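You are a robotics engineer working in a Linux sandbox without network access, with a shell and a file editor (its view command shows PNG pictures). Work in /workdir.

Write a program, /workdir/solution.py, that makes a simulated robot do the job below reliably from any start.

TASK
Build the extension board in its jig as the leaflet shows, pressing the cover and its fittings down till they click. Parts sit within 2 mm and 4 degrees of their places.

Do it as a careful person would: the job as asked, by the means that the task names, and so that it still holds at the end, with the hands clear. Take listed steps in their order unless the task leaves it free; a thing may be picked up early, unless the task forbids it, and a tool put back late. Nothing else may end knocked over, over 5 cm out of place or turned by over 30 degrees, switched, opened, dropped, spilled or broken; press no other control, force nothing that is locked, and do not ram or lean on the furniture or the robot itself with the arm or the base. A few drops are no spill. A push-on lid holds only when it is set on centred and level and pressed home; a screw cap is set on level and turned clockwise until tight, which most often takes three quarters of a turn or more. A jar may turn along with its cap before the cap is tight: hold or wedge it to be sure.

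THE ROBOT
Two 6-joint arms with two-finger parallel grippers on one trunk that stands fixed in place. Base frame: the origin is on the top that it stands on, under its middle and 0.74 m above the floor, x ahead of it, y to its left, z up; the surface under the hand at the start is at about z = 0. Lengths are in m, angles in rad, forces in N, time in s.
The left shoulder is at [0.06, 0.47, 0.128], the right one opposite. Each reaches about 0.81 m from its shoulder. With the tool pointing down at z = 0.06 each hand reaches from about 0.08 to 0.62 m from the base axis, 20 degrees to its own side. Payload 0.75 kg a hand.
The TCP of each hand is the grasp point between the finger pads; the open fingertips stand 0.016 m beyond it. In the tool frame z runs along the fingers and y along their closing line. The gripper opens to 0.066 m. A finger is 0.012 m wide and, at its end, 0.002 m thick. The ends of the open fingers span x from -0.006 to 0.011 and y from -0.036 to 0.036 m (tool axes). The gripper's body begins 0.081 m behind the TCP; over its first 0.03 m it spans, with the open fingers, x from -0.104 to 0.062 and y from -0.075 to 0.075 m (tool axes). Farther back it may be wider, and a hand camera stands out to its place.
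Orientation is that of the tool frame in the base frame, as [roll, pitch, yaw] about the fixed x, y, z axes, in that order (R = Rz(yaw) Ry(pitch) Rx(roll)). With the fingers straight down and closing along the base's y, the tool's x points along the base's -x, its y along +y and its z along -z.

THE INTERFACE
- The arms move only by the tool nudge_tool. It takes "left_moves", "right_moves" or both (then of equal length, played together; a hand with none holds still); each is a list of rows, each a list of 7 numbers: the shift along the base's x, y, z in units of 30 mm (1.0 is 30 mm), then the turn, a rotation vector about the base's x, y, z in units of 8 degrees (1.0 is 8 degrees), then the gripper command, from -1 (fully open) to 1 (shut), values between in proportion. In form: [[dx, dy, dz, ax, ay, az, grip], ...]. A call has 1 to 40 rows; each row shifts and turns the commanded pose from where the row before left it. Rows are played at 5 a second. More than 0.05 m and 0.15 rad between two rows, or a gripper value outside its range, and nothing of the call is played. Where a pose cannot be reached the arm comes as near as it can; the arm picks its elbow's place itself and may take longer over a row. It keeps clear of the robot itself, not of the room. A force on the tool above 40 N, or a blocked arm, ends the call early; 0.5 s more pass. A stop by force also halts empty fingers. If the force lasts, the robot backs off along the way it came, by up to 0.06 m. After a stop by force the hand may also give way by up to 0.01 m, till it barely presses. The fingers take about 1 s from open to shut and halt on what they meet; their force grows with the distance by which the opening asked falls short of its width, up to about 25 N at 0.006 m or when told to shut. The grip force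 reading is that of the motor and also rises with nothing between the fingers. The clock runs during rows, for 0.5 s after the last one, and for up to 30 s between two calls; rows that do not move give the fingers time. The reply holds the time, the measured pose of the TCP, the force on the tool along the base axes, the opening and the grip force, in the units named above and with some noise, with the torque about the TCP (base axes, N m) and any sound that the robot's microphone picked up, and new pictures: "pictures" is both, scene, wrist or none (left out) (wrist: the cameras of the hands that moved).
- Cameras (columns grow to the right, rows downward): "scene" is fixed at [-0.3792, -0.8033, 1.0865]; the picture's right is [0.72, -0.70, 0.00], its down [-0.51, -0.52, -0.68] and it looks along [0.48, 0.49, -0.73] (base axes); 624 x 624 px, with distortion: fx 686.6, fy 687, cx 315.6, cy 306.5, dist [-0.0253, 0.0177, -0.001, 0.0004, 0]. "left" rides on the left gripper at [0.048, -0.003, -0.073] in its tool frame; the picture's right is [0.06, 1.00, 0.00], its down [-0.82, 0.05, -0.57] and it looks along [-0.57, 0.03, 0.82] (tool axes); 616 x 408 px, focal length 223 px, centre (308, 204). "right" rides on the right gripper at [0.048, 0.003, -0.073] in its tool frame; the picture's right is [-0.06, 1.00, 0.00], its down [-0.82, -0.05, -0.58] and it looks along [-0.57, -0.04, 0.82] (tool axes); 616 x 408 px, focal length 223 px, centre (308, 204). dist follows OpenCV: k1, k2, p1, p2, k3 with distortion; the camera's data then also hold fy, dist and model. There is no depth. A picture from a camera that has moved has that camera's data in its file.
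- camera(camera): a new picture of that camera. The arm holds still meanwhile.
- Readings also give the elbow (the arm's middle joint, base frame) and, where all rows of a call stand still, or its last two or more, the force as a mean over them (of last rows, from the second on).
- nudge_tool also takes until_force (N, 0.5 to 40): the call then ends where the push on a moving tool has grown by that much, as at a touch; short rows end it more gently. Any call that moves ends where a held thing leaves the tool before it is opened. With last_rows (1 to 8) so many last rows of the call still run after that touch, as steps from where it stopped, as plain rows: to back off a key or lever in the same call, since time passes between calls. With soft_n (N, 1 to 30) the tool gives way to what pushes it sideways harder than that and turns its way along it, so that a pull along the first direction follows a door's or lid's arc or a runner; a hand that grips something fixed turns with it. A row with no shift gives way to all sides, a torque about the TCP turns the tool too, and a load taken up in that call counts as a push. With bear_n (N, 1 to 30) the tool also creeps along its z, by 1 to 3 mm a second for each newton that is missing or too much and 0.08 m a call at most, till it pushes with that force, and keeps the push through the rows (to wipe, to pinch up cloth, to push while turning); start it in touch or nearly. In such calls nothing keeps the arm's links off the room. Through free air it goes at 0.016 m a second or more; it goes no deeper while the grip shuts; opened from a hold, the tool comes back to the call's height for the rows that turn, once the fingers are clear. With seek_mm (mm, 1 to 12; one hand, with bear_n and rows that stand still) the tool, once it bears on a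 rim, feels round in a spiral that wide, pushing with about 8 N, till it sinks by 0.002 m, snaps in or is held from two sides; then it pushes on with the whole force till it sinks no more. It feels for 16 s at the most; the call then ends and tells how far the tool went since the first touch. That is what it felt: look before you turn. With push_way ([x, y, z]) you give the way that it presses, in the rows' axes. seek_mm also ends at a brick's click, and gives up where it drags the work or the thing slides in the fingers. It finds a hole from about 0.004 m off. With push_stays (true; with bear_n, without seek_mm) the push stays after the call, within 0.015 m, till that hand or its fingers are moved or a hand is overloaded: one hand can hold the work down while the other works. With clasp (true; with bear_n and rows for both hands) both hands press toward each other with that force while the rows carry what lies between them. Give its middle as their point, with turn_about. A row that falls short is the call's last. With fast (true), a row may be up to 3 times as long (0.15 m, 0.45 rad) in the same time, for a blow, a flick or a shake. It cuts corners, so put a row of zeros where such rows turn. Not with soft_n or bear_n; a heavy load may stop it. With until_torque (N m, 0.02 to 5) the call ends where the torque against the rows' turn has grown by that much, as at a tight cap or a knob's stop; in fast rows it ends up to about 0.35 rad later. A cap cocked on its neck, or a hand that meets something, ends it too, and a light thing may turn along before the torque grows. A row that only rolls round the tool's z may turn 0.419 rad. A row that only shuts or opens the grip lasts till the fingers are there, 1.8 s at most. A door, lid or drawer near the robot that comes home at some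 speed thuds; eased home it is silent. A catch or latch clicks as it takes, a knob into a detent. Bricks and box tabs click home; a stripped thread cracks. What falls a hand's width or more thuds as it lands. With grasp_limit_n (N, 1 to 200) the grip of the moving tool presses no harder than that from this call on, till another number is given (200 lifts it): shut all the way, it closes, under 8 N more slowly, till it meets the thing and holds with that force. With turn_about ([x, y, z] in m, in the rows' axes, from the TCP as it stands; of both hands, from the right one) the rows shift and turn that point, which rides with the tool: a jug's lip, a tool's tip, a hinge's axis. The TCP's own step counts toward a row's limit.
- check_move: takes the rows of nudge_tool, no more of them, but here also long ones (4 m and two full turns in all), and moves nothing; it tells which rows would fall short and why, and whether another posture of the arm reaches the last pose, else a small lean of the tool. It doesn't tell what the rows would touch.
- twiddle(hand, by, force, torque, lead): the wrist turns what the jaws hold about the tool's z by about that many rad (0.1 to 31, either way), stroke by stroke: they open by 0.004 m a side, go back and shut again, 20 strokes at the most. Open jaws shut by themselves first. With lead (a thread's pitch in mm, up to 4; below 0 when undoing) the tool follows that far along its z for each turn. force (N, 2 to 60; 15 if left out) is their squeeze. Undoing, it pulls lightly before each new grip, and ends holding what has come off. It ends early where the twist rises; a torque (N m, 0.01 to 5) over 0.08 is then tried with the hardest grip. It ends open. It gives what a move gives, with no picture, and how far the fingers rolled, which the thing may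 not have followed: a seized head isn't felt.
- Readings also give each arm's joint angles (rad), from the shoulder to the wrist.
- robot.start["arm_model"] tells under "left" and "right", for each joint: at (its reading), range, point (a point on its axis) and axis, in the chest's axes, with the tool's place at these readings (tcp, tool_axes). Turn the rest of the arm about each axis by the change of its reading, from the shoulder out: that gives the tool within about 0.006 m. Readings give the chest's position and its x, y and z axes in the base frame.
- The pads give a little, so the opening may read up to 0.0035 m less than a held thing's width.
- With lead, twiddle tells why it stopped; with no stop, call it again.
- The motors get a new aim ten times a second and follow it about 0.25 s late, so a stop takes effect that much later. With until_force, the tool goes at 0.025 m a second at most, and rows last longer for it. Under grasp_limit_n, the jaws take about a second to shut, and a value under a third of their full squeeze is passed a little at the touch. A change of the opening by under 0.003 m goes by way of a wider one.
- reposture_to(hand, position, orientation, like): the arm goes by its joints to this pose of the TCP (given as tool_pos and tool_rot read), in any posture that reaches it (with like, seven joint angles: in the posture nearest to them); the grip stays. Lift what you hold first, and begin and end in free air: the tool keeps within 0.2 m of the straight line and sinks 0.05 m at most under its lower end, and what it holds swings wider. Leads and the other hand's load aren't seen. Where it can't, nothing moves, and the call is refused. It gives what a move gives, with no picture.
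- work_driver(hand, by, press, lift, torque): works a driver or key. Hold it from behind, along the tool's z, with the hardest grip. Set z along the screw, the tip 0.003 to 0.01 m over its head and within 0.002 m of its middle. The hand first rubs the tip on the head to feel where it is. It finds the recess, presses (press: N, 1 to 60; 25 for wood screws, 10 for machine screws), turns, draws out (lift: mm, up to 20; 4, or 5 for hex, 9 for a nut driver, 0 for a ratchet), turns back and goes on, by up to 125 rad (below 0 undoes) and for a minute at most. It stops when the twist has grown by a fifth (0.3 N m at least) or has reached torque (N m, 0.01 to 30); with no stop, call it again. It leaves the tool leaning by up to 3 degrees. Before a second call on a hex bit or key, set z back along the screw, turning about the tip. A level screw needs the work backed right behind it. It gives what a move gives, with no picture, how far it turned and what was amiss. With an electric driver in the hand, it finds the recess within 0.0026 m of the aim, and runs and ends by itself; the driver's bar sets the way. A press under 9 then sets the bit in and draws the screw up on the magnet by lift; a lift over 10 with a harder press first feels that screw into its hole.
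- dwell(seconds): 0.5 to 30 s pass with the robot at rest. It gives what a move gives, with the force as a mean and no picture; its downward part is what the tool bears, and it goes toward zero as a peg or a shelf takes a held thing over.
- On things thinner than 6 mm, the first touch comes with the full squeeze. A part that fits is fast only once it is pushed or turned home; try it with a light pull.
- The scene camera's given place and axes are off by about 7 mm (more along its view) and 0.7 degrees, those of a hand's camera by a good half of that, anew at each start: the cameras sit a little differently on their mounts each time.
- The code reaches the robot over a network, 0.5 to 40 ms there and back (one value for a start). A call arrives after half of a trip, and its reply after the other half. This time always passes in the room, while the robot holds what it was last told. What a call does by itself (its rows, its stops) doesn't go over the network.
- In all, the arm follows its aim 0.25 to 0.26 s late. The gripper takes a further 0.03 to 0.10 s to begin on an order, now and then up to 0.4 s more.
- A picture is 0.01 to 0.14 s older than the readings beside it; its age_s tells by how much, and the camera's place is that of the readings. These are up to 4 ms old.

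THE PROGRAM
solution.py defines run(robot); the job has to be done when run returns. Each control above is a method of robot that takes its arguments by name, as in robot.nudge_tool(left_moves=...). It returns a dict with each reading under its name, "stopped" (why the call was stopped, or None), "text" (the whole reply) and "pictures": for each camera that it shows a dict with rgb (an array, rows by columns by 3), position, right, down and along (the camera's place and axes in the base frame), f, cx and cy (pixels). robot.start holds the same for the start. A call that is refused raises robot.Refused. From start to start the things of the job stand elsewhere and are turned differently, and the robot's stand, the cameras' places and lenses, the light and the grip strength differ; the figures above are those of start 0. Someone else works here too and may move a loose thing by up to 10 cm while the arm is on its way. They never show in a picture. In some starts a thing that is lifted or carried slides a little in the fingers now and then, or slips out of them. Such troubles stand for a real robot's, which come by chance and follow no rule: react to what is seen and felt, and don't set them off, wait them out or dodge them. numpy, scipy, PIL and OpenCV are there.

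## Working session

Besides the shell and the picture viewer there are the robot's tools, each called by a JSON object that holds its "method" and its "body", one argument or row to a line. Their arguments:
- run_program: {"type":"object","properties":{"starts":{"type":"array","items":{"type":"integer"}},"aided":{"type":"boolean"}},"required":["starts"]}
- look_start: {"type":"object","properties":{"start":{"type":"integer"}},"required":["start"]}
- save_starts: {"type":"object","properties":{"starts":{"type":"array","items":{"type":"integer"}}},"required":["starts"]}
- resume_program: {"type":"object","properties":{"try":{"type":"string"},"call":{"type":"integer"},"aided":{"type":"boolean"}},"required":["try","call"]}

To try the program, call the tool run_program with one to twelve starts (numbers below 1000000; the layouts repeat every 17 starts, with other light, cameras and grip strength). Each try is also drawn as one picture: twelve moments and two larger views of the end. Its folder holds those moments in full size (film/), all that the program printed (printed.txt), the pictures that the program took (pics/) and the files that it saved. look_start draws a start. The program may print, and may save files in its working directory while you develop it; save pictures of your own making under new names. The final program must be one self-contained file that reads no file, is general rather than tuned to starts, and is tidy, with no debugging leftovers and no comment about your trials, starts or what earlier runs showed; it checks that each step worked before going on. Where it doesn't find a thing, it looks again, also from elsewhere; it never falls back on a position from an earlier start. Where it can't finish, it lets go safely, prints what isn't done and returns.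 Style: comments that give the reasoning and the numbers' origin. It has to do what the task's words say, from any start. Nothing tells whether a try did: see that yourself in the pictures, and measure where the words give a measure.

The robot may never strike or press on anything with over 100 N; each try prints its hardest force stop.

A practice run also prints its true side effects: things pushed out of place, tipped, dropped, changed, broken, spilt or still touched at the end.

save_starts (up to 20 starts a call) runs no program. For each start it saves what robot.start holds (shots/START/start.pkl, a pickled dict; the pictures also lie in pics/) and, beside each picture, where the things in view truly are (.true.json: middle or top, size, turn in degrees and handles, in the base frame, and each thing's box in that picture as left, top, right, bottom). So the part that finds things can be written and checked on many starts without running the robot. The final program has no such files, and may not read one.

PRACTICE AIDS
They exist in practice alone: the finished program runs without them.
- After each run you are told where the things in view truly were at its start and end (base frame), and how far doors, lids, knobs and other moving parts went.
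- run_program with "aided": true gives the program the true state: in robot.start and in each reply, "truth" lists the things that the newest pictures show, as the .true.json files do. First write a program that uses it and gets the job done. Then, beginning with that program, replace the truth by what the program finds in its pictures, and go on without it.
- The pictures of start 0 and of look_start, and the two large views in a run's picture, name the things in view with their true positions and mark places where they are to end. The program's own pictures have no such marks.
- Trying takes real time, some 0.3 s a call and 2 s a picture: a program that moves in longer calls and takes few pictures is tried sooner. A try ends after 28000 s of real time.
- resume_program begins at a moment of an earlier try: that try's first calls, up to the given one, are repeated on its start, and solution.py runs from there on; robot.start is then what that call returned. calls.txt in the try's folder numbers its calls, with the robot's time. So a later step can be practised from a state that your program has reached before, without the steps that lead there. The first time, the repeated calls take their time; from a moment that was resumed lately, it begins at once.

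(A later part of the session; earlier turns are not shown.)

View /workdir/v/a.png

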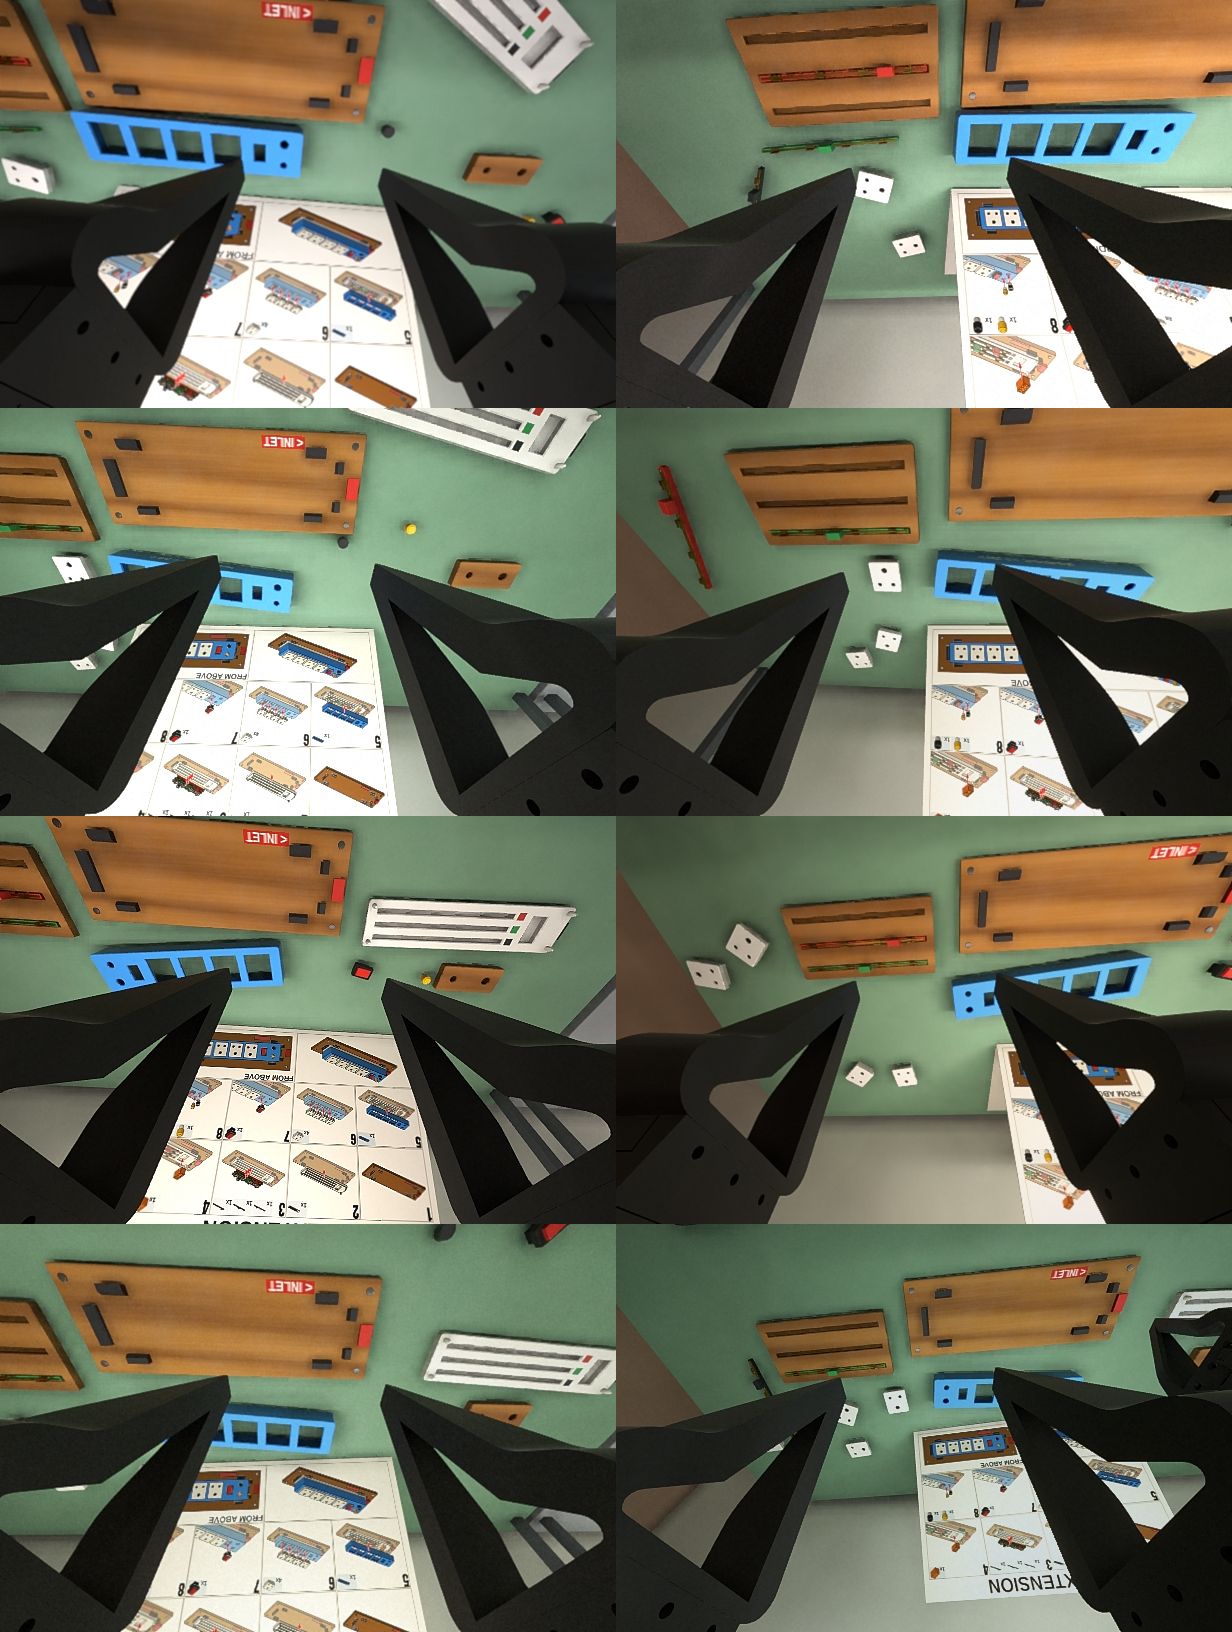

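```bash
cd /workdir; cat > solution.py <<'EOF'
import numpy as np, pickle, os, sys, time
from scipy.spatial.transform import Rotation as Rot
LOG=[]
def run(robot):
    print(os.getcwd(), os.listdir('.'), os.path.exists('/workdir/shots'), os.cpu_count(), __file__ if '__file__' in globals() else None)
    print([a for a in dir(robot) if not a.startswith('_')])
    last=[robot.start]
    print(robot.start.keys())
    def call(name,**k):
        t=time.time()
        r=getattr(robot,name)(**k); LOG.append((name,k,r)); 
        if 'left_tool_pos' in r: last[0]=r
        print(name,'real %.1f'%(time.time()-t),'t',r.get('time'),r.get('stopped'))
        return r
    def pose(h):
        r=last[0]; return np.array(r[h+'_tool_pos']),Rot.from_euler('xyz',r[h+'_tool_rot'])
    def go(h,p,yaw,tilt=0,pic='none',grip=-1):
        p0,R0=pose(h)
        R=Rot.from_euler('z',yaw,degrees=True)*Rot.from_euler('y',tilt,degrees=True)*Rot.from_euler('xyz',[np.pi,0,np.pi])
        d=np.array(p)-p0; w=(R*R0.inv()).as_rotvec()
        n=int(max(1,np.ceil(np.linalg.norm(d)/0.025),np.ceil(np.linalg.norm(w)/0.12)))
        rows=[list(d/n/0.03)+list(np.degrees(w)/n/8)+[grip]]*n
        r=call('nudge_tool',**{h+'_moves':rows},pictures=pic)
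        p1,R1=pose(h)
        print('  err',np.round((p1-p)*1000,1),np.round(np.degrees((R1*R.inv()).as_rotvec()),2),r[h+'_contact_force'])
        return r
    try:
        for i in range(3):
            r=call('nudge_tool',left_moves=[[0,0,0,0,0,0,-1]],pictures='none'); print(pose('left')[0])
        print(r['text'])
        for ax in range(3):
            for s in [1]*6+[-1]*6:
                row=[0]*6+[-1]; row[ax]=s/30
                r=call('nudge_tool',left_moves=[row],pictures='none'); print(ax,s,pose('left')[0],r['left_tool_rot'],r['left_contact_force'])
        r=call('camera',camera='left'); print(r['text'], r.keys())
        go('right',[0.3,-0.35,0.25],0)
        for p,yaw,tilt in [([0.25,0.0,0.2],0,0),([0.25,0.0,0.2],0,25),([0.28,0.0,0.1],0,20),([0.28,0.1,0.06],0,20),([0.28,-0.15,0.06],0,20),([0.28,0.0,0.15],-90,0),([0.38,-0.07,0.12],0,20),([0.40,-0.14,0.07],0,20),([0.40,-0.02,0.07],0,20),([0.33,0.3,0.12],0,20),([0.31,0.38,0.06],0,20),([0.31,0.22,0.06],0,20)]:
            go('left',p,yaw,tilt); go('left',p,yaw,tilt,'wrist')
        print(last[0].get('truth'))
    finally:
        pickle.dump(LOG,open('log.pkl','wb'))
EOF
```

```text
(no output)
```

{"method": "run_program", "body": {
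  "starts": [5],
  "aided": true
}}

```text
start 5: the program ran to its end; ended at 59 s after 65 calls; force stops 0; side effects: none; picture: runs/003_start5/film.png
truly, at the start (base frame, m): white lower shell middle [0.331, 0.301, 0.011], turned -93.0 degrees; red contact strip middle [0.134, -0.303, 0.012], turned 90.0 degrees; green contact strip middle [0.363, -0.375, 0.017], turned -90.0 degrees; black contact strip middle [0.421, -0.517, 0.012], turned 180.0 degrees; terminal block middle [0.519, 0.222, 0.01], turned -2.0 degrees; blue cover middle [0.429, -0.075, 0.014], turned 86.0 degrees; socket insert middle [0.545, -0.38, 0.01], turned 5.0 degrees; socket insert middle [0.434, -0.278, 0.01], turned -86.0 degrees; socket insert middle [0.451, -0.381, 0.01], turned 62.0 degrees; socket insert middle [0.506, -0.564, 0.01], turned -86.0 degrees; switch module middle [0.199, 0.234, 0.011], turned -130.0 degrees; fuse holder middle [0.207, 0.136, 0.011], turned -52.0 degrees; pilot lens middle [0.524, 0.336, 0.01], turned -61.0 degrees; leaflet middle [0.601, -0.04, 0.133], turned -87.0 degrees; strip stand middle [0.33, -0.375, 0.006], turned -90.0 degrees; small parts stand middle [0.405, 0.295, 0.007], turned -90.0 degrees
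truly, at the end (base frame, m): white lower shell middle [0.331, 0.301, 0.011], turned -93.0 degrees; red contact strip middle [0.134, -0.303, 0.012], turned 90.0 degrees; green contact strip middle [0.363, -0.375, 0.017], turned -90.0 degrees; black contact strip middle [0.421, -0.517, 0.012], turned 180.0 degrees; terminal block middle [0.519, 0.222, 0.01], turned -2.0 degrees; blue cover middle [0.429, -0.075, 0.014], turned 86.0 degrees; socket insert middle [0.545, -0.38, 0.01], turned 5.0 degrees; socket insert middle [0.434, -0.278, 0.01], turned -86.0 degrees; socket insert middle [0.451, -0.381, 0.01], turned 62.0 degrees; socket insert middle [0.506, -0.564, 0.01], turned -86.0 degrees; fuse holder middle [0.207, 0.136, 0.011], turned -52.0 degrees; pilot lens middle [0.524, 0.336, 0.01], turned -61.0 degrees; small parts stand middle [0.405, 0.295, 0.007], turned -90.0 degrees; strip stand middle [0.33, -0.375, 0.006], turned -90.0 degrees; leaflet middle [0.601, -0.04, 0.133], turned -87.0 degrees
6 None
  err [-1.3  0.   3.3] [-0.57 -0.12  0.  ] [5.8, -2.2, -1.1]
nudge_tool real 0.7 t 56.3 None
  err [-0.4  1.   2.4] [-0.47 -0.58 -0.21] [1.4, -0.9, 0.6]
nudge_tool real 0.8 t 58.2 None
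  err [-1.8  4.7 -2.9] [ 0.46  0.17 -0.08] [-5.3, 4.2, 0.2]
nudge_tool real 0.8 t 59.0 None
  err [ 1.4 -0.6  0.4] [0.41 0.11 0.06] [-2.8, 3.0, -0.4]
[{'name': 'white lower shell', 'centre': [0.331, 0.301, 0.011], 'size': [0.265, 0.058, 0.022], 'yaw': -93.0, 'tilt': 0, 'foot_top_z': [0.0, 0.022]}, {'name': 'red contact strip', 'centre': [0.134, -0.303, 0.012], 'size': [0.176, 0.008, 0.023], 'yaw': 90.0, 'tilt': 0, 'foot_top_z': [0.0, 0.023]}, {'name': 'green contact strip', 'centre': [0.363, -0.375, 0.017], 'size': [0.176, 0.008, 0.023], 'yaw': -90.0, 'tilt': 0, 'foot_top_z': [0.005, 0.028]}, {'name': 'black contact strip', 'centre': [0.421, -0.517, 0.012], 'size': [0.176, 0.008, 0.023], 'yaw': 180.0, 'tilt': 0, 'foot_top_z': [0.0, 0.023]}, {'name': 'terminal block', 'centre': [0.519, 0.222, 0.01], 'size': [0.018, 0.032, 0.019], 'yaw': -2.0, 'tilt': 0, 'foot_top_z': [0.0, 0.019]}, {'name': 'blue cover', 'centre': [0.429, -0.075, 0.014], 'size': [0.262, 0.058, 0.028], 'yaw': 86.0, 'tilt': 0, 'foot_top_z': [0.0, 0.028]}, {'name': 'socket insert', 'centre': [0.545, -0.38, 0.01], 'size': [0.04, 0.046, 0.019], 'yaw': 5.0, 'tilt': 0, 'foot_top_z': [0.0, 0.019]}, {'name': 'socket insert', 'centre': [0.434, -0.278, 0.01], 'size': [0.04, 0.046, 0.019], 'yaw': -86.0, 'tilt': 0, 'foot_top_z': [0.0, 0.019]}, {'name': 'socket insert', 'centre': [0.451, -0.381, 0.01], 'size': [0.04, 0.046, 0.019], 'yaw': 62.0, 'tilt': 0, 'foot_top_z': [0.0, 0.019]}, {'name': 'socket insert', 'centre': [0.506, -0.564, 0.01], 'size': [0.04, 0.046, 0.019], 'yaw': -86.0, 'tilt': 0, 'foot_top_z': [0.0, 0.019]}, {'name': 'switch module', 'centre': [0.199, 0.234, 0.011], 'size': [0.019, 0.028, 0.022], 'yaw': -130.0, 'tilt': 0, 'foot_top_z': [0.0, 0.022]}, {'name': 'pilot lens', 'centre': [0.524, 0.336, 0.01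], 'size': [0.012, 0.012, 0.02], 'yaw': -61.0, 'tilt': 0, 'foot_top_z': [0.0, 0.021]}, {'name': 'small parts stand', 'centre': [0.405, 0.295, 0.007], 'size': [0.09, 0.04, 0.014], 'yaw': -90.0, 'tilt': 0, 'foot_top_z': [0.0, 0.014]}, {'name': 'strip stand', 'centre': [0.33, -0.375, 0.006], 'size': [0.2, 0.1, 0.012], 'yaw': -90.0, 'tilt': 0, 'foot_top_z': [0.0, 0.012]}, {'name': 'leaflet', 'centre': [0.601, -0.04, 0.133], 'size': [0.42, 0.193, 0.265], 'yaw': -87.0, 'tilt': 0, 'foot_top_z': [0.0, 0.265]}]
```

```bash
cd /workdir; ls runs/003_start5 runs/003_start5/pics; cat runs/003_start5/printed.txt | cut -c1-400 | head -150; head -5 runs/003_start5/calls.txt | cut -c1-300
```

```text
runs/003_start5:
calls.txt
film
film.png
log.pkl
pics
printed.txt
solution.py

runs/003_start5/pics:
000_left.json
000_left.png
000_right.json
000_right.png
000_scene.json
000_scene.png
045_left.json
045_left.png
049_left.json
049_left.png
051_left.json
051_left.png
053_left.json
053_left.png
056_left.json
056_left.png
058_left.json
058_left.png
061_left.json
061_left.png
064_left.json
064_left.png
066_left.json
066_left.png
068_left.json
068_left.png
071_left.json
071_left.png
073_left.json
073_left.png
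075_left.json
075_left.png
/workdir/runs/003_start5 ['.link', 'solution.py', 'printed.txt', 'pics'] True 2 solution.py
['Refused', 'start']
dict_keys(['stopped', 'text', 'time', 'left_tool_pos', 'left_tool_rot', 'left_contact_force', 'left_torque', 'left_finger_gap', 'left_grasp_force', 'left_joint angles', 'left_elbow', 'right_tool_pos', 'right_tool_rot', 'right_contact_force', 'right_torque', 'right_finger_gap', 'right_grasp_force', 'right_joint angles', 'right_elbow', 'chest position', 'chest axes', 'truth', 'pictures', 'arm_model'
nudge_tool real 0.3 t 0.8 None
[0.287  0.0071 0.21  ]
nudge_tool real 0.3 t 1.5 None
[0.287  0.0071 0.2101]
nudge_tool real 0.3 t 2.2 None
[0.287  0.007  0.2101]
time: 2.2
left_tool_pos: [0.287, 0.007, 0.2101]
left_tool_rot: [3.121, -0.012, 3.129]
left_contact_force: [-1.3, 2.6, -1.6]
left_mean force: [-1.5, 2.73, -1.5]
left_torque: [0.01, 0.0, 0.01]
left_finger_gap: 0.0659
left_grasp_force: 0.0
left_joint angles: [1.115, 0.665, 0.0, 0.628, 0.002, 1.873, 1.103]
left_elbow: [0.1619, 0.2621, 0.327]
right_tool_pos: [0.2743, -0.2243, 0.315]
right_tool_rot: [-3.128, -0.012, -3.138]
right_contact_force: [0.9, 0.3, -0.4]
right_mean force: [0.56, 0.66, 0.48]
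right_torque: [0.02, -0.03, -0.02]
right_finger_gap: 0.0659
right_grasp_force: 0.1
right_joint angles: [0.853, -0.059, 0.0, 1.347, 0.002, 1.873, 0.85]
right_elbow: [0.0871, -0.4389, 0.4312]
left joints allow a turn about the tool's z of: [4.014, -1.92]
chest position: [-0.0001, -0.0001, 0.1279]
chest axes: [[1.0, 0.0, 0.0], [0.0, 1.0, 0.0], [0.0, 0.0, 1.0]]
nudge_tool real 0.3 t 2.9 None
0 1 [0.287  0.007  0.2101] [3.121, -0.012, 3.129] [-0.3, 1.9, -1.8]
nudge_tool real 0.3 t 3.6 None
0 1 [0.2867 0.0071 0.212 ] [3.122, -0.01, 3.129] [-5.5, 11.1, -5.5]
nudge_tool real 0.3 t 4.3 None
0 1 [0.2875 0.0069 0.213 ] [3.124, -0.01, 3.131] [-6.4, 12.6, -5.6]
nudge_tool real 0.3 t 5.1 None
0 1 [0.2876 0.0069 0.213 ] [3.124, -0.01, 3.131] [-7.1, 12.4, -5.2]
nudge_tool real 0.6 t 5.8 None
0 1 [0.2895 0.007  0.2128] [3.124, -0.01, 3.131] [-7.1, 12.8, -6.5]
nudge_tool real 0.3 t 6.5 None
0 1 [0.2899 0.0071 0.2128] [3.124, -0.01, 3.131] [-3.4, 6.7, -2.2]
nudge_tool real 0.3 t 7.2 None
0 -1 [0.2899 0.0071 0.2128] [3.124, -0.01, 3.131] [-4.3, 6.2, -2.7]
nudge_tool real 0.3 t 7.9 None
0 -1 [0.29   0.007  0.2128] [3.124, -0.01, 3.131] [-5.0, 7.9, -3.3]
nudge_tool real 0.3 t 8.7 None
0 -1 [0.2901 0.0065 0.2118] [3.126, -0.008, 3.131] [2.7, -5.9, 4.4]
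nudge_tool real 0.3 t 9.4 None
0 -1 [0.29   0.0064 0.21  ] [3.122, -0.01, 3.131] [4.2, -7.0, 3.2]
nudge_tool real 0.3 t 10.1 None
0 -1 [0.29   0.0065 0.2065] [3.117, -0.014, 3.131] [5.9, -9.5, 4.4]
nudge_tool real 0.6 t 10.8 None
0 -1 [0.2899 0.0065 0.2065] [3.117, -0.014, 3.131] [5.9, -11.4, 4.6]
nudge_tool real 0.3 t 11.5 None
1 1 [0.2898 0.0066 0.2039] [3.114, -0.016, 3.131] [6.7, -13.3, 4.5]
nudge_tool real 0.3 t 12.2 None
1 1 [0.2895 0.0076 0.2024] [3.11, -0.018, 3.131] [8.6, -16.1, 4.2]
nudge_tool real 0.3 t 13.0 None
1 1 [0.2889 0.0085 0.2016] [3.11, -0.018, 3.131] [8.2, -15.2, 4.8]
nudge_tool real 0.3 t 13.7 None
1 1 [0.2885 0.0093 0.2022] [3.108, -0.018, 3.131] [7.8, -15.4, 4.8]
nudge_tool real 0.3 t 14.4 None
1 1 [0.2881 0.0102 0.2023] [3.108, -0.018, 3.131] [7.8, -15.3, 4.9]
nudge_tool real 0.3 t 15.1 None
1 1 [0.288  0.0104 0.2023] [3.11, -0.018, 3.131] [8.1, -15.3, 4.1]
nudge_tool real 0.7 t 16.0 None
1 -1 [0.2879 0.0105 0.2024] [3.11, -0.018, 3.131] [5.4, -10.0, 1.6]
nudge_tool real 0.3 t 16.8 None
1 -1 [0.2878 0.0111 0.2041] [3.11, -0.018, 3.131] [-2.3, 3.5, -4.2]
nudge_tool real 0.3 t 17.5 None
1 -1 [0.2878 0.011  0.2043] [3.11, -0.018, 3.131] [-1.8, 4.5, -3.7]
nudge_tool real 0.4 t 18.2 None
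1 -1 [0.2876 0.0107 0.2078] [3.116, -0.014, 3.131] [-3.2, 8.3, -3.8]
nudge_tool real 0.3 t 18.9 None
1 -1 [0.288  0.0102 0.2123] [3.124, -0.011, 3.131] [-5.6, 13.4, -5.0]
nudge_tool real 0.3 t 19.6 None
1 -1 [0.2882 0.0091 0.213 ] [3.124, -0.011, 3.131] [-6.1, 13.1, -5.7]
nudge_tool real 0.3 t 20.3 None
2 1 [0.2882 0.0092 0.2139] [3.124, -0.011, 3.13] [-6.5, 12.8, -6.0]
nudge_tool real 0.7 t 21.1 None
2 1 [0.2881 0.0095 0.2148] [3.124, -0.011, 3.13] [-5.1, 14.4, -5.8]
nudge_tool real 0.3 t 21.8 None
2 1 [0.2885 0.0087 0.2158] [3.124, -0.011, 3.13] [-6.0, 12.8, -4.7]
nudge_tool real 0.3 t 22.5 None
2 1 [0.2883 0.0086 0.2168] [3.124, -0.009, 3.13] [-5.2, 13.8, -5.4]
nudge_tool real 0.3 t 23.2 None
2 1 [0.2884 0.0086 0.218 ] [3.124, -0.009, 3.13] [-5.5, 13.4, -6.4]
nudge_tool real 0.3 t 23.9 None
2 1 [0.2882 0.0086 0.2188] [3.124, -0.011, 3.13] [-6.1, 13.5, -5.4]
nudge_tool real 0.3 t 24.6 None
2 -1 [0.2885 0.0078 0.2188] [3.128, -0.009, 3.129] [0.1, 0.7, 0.4]
nudge_tool real 0.3 t 25.4 None
2 -1 [0.2888 0.0071 0.2175] [3.129, -0.007, 3.129] [2.6, -3.2, 3.9]
nudge_tool real 0.6 t 26.1 None
2 -1 [0.289  0.0069 0.2143] [3.124, -0.009, 3.129] [3.7, -5.5, 3.4]
nudge_tool real 0.3 t 26.8 None
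2 -1 [0.289  0.0069 0.2126] [3.122, -0.011, 3.129] [2.9, -7.6, 2.7]
nudge_tool real 0.3 t 27.5 None
2 -1 [0.2889 0.0068 0.2114] [3.122, -0.011, 3.129] [5.0, -7.2, 3.6]
nudge_tool real 0.3 t 28.2 None
2 -1 [0.289  0.0065 0.2088] [3.119, -0.012, 3.13] [5.1, -9.3, 3.8]
camera real 0.5 t None None
taken dict_keys(['stopped', 'text', 'taken', 'truth', 'pictures'])
nudge_tool real 0.6 t 30.0 None
  err [0.5 1.7 0.2] [-0.03  0.29 -0.09] [3.6, 3.3, 2.2]
nudge_tool real 0.4 t 30.9 None
  err [-0.9 -1.2 -4.9] [ 0.61  0.23 -0.38] [5.4, -14.1, 4.1]
nudge_tool real 1.1 t 31.6 None
  err [-1.3 -0.8 -0.5] [-0.21  0.   -0.21] [4.4, -11.2, 2.5]
nudge_tool real 0.5 t 32.9 None
  err [0.6 3.5 9.6] [-0.18 -0.88  1.27] [-6.9, 12.1, -4.1]
nudge_tool real 0.7 t 33.6 None
  err [ 0.  -0.1  0.8] [0.18 0.5  0.63] [-6.3, 10.9, -4.0]
nudge_tool real 0.5 t 35.2 None
  err [-3.1  0.2 -7.1] [ 0.2   0.4  -0.79] [5.8, -10.2, 0.0]
nudge_tool real 0.7 t 35.9 None
  err [-1.3  1.9 -5.6] [ 0.46  0.28 -0.26] [-1.1, 1.5, -2.6]
nudge_tool real 0.8 t 37.6 None
  err [ 1.6 -1.5  6.2] [-0.35  0.11  0.22] [6.2, -8.5, -1.4]
nudge_tool real 0.7 t 38.3 None
  err [0.4 0.8 0.7] [-0.3  -0.12  0.49] [4.8, -8.6, -2.0]
nudge_tool real 0.8 t 40.3 None
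  err [  2.2 101.9   2.7] [-0.2  -0.81 -0.14] [-4.0, 10.1, -0.1]
nudge_tool real 0.8 t 41.0 None
  err [  2.4 101.3   3.8] [-0.47 -0.92 -0.1 ] [-4.4, 7.3, 0.7]
nudge_tool real 1.4 t 44.3 None
  err [ 0.4 -2.5 -9.7] [1.66 1.87 0.33] [6.8, -13.6, 2.3]
nudge_tool real 0.8 t 45.0 None
  err [ 0.2 -0.5  1. ] [ 0.12  0.26 -0.27] [6.5, -13.2, 1.4]
nudge_tool real 0.6 t 46.6 None
  err [-74.   50.9  30.5] [-10.73 -12.44 -64.28] [-1.9, 3.6, 0.1]
nudge_tool real 1.1 t 47.3 None
  err [-75.   50.8  30.3] [-11.   -12.12 -63.67] [-1.7, 2.2, 1.5]
nudge_tool real 0.4 t 48.0 None
  err [-94.7 120.6  79.1] [-10.84 -12.07 -63.34] [-1.4, 2.4, 1.7]
nudge_tool real 0.7 t 48.7 None
  err [-94.6 120.4  77.9] [-10.67 -12.04 -62.84] [-1.8, 3.9, 1.3]
nudge_tool real 0.4 t 49.5 None
  err [-92.3   1.6  76.1] [-10.28 -12.06 -61.34] [-3.2, 5.1, -0.1]
nudge_tool real 0.7 t 50.2 None
  err [-87.6   3.3  72.5] [-10.11 -11.53 -58.33] [-0.8, 0.4, 1.3]
nudge_tool real 1.2 t 53.4 None
  err [ 1.1 -0.4  0. ] [0.95 0.06 0.03] [6.9, -3.6, -0.4]
nudge_tool real 1.0 t 54.1 None
  err [0.4 0.5 0. ] [0.35 0.11 0.59] [6.0, -3.0, 0.4]
nudge_tool real 0.6 t 55.6 None
  err [-1.3  0.   3.3] [-0.57 -0.12  0.  ] [5.8, -2.2, -1.1]
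nudge_tool real 0.7 t 56.3 None
1 0.8 s nudge_tool
2 1.5 s nudge_tool
3 2.2 s nudge_tool
4 2.9 s nudge_tool
5 3.6 s nudge_tool
```

```bash
cd /workdir; cat > mont.py <<'EOF'
import sys,cv2,numpy as np
out=sys.argv[1]; cols=int(sys.argv[2]); sc=float(sys.argv[3]); fs=sys.argv[4:]
ims=[]
for f in fs:
    im=cv2.imread(f); im=cv2.resize(im,None,fx=sc,fy=sc,interpolation=cv2.INTER_CUBIC if sc>=1 else cv2.INTER_AREA)
    cv2.putText(im,f.split('/')[-1],(5,im.shape[0]-8),0,0.5,(0,255,255),1); ims.append(im)
H=max(i.shape[0] for i in ims); W=max(i.shape[1] for i in ims)
ims=[cv2.copyMakeBorder(i,0,H-i.shape[0],0,W-i.shape[1],0) for i in ims]
while len(ims)%cols: ims.append(ims[0]*0)
cv2.imwrite(out,np.vstack([np.hstack(ims[i:i+cols]) for i in range(0,len(ims),cols)]))
EOF
python3 mont.py v/a.png 3 1 runs/003_start5/pics/0{49,51,53,56,58,61,64,66,68,71,73,75}_left.png; python3 -c "
import pickle
L=pickle.load(open('runs/003_start5/log.pkl','rb'))
for i,(n,k,r) in enumerate(L[48:58]):
    print(i,[l for l in r['text'].split('\n') if not l.startswith(('right','chest','left_'))], r.get('left_joint angles'))
"
```

```text
0 ['time: 38.3', "left joints allow a turn about the tool's z of: [3.84, -2.094]"] [0.906, 0.48, 0.0, 1.494, 0.281, 1.388, 0.831]
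1 ['time: 40.3', 'left hand out of reach, approached as far as the arm can: row 7 (row 7: the arm is stretched; short by 0.009 m and 0.0 rad)', "left joints allow a turn about the tool's z of: [4.189, -1.92]"] [1.063, 1.11, 0.0, 0.316, 0.307, 1.868, 1.127]
2 ['time: 41.0', 'left hand out of reach, approached as far as the arm can: row 1 (row 1: the arm is stretched; short by 0.02 m and 0.0 rad)', "left joints allow a turn about the tool's z of: [4.189, -1.92]"] [1.063, 1.115, 0.0, 0.302, 0.309, 1.871, 1.129]
3 ['time: 44.3', "left joints allow a turn about the tool's z of: [2.618, -3.491]"] [1.127, 0.654, 0.0, 0.883, 0.016, 1.646, -0.436]
4 ['time: 45.0', "left joints allow a turn about the tool's z of: [2.618, -3.491]"] [1.131, 0.609, 0.0, 0.927, 0.003, 1.611, -0.445]
5 ['time: 46.6', 'left hand out of reach, approached as far as the arm can: row 5 (row 5: the arm is stretched; short by 0.009 m and 0.105 rad)', "left joints allow a turn about the tool's z of: [2.967, -2.967]"] [1.091, 0.981, 0.0, 0.236, 0.04, 2.007, -0.03]
6 ['time: 47.3', 'left hand out of reach, approached as far as the arm can: row 1 (row 1: the arm is stretched; short by 0.009 m and 0.105 rad)', "left joints allow a turn about the tool's z of: [2.967, -2.967]"] [1.091, 0.986, 0.0, 0.227, 0.049, 2.014, -0.019]
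7 ['time: 48.0', 'left hand out of reach, approached as far as the arm can: row 1 (row 1: the arm is stretched; short by 0.016 m and 0.105 rad)', "left joints allow a turn about the tool's z of: [2.967, -2.967]"] [1.091, 0.984, 0.0, 0.234, 0.049, 2.009, -0.012]
8 ['time: 48.7', 'left hand out of reach, approached as far as the arm can: row 1 (row 1: the arm is stretched; short by 0.017 m and 0.105 rad)', "left joints allow a turn about the tool's z of: [2.967, -2.967]"] [1.091, 0.983, 0.0, 0.243, 0.049, 2.002, -0.005]
9 ['time: 49.5', 'left hand out of reach, approached as far as the arm can: row 1 (row 1: the arm is stretched; short by 0.009 m and 0.087 rad)', "left joints allow a turn about the tool's z of: [2.967, -2.967]"] [1.086, 0.977, 0.0, 0.258, 0.049, 1.993, 0.016]
```

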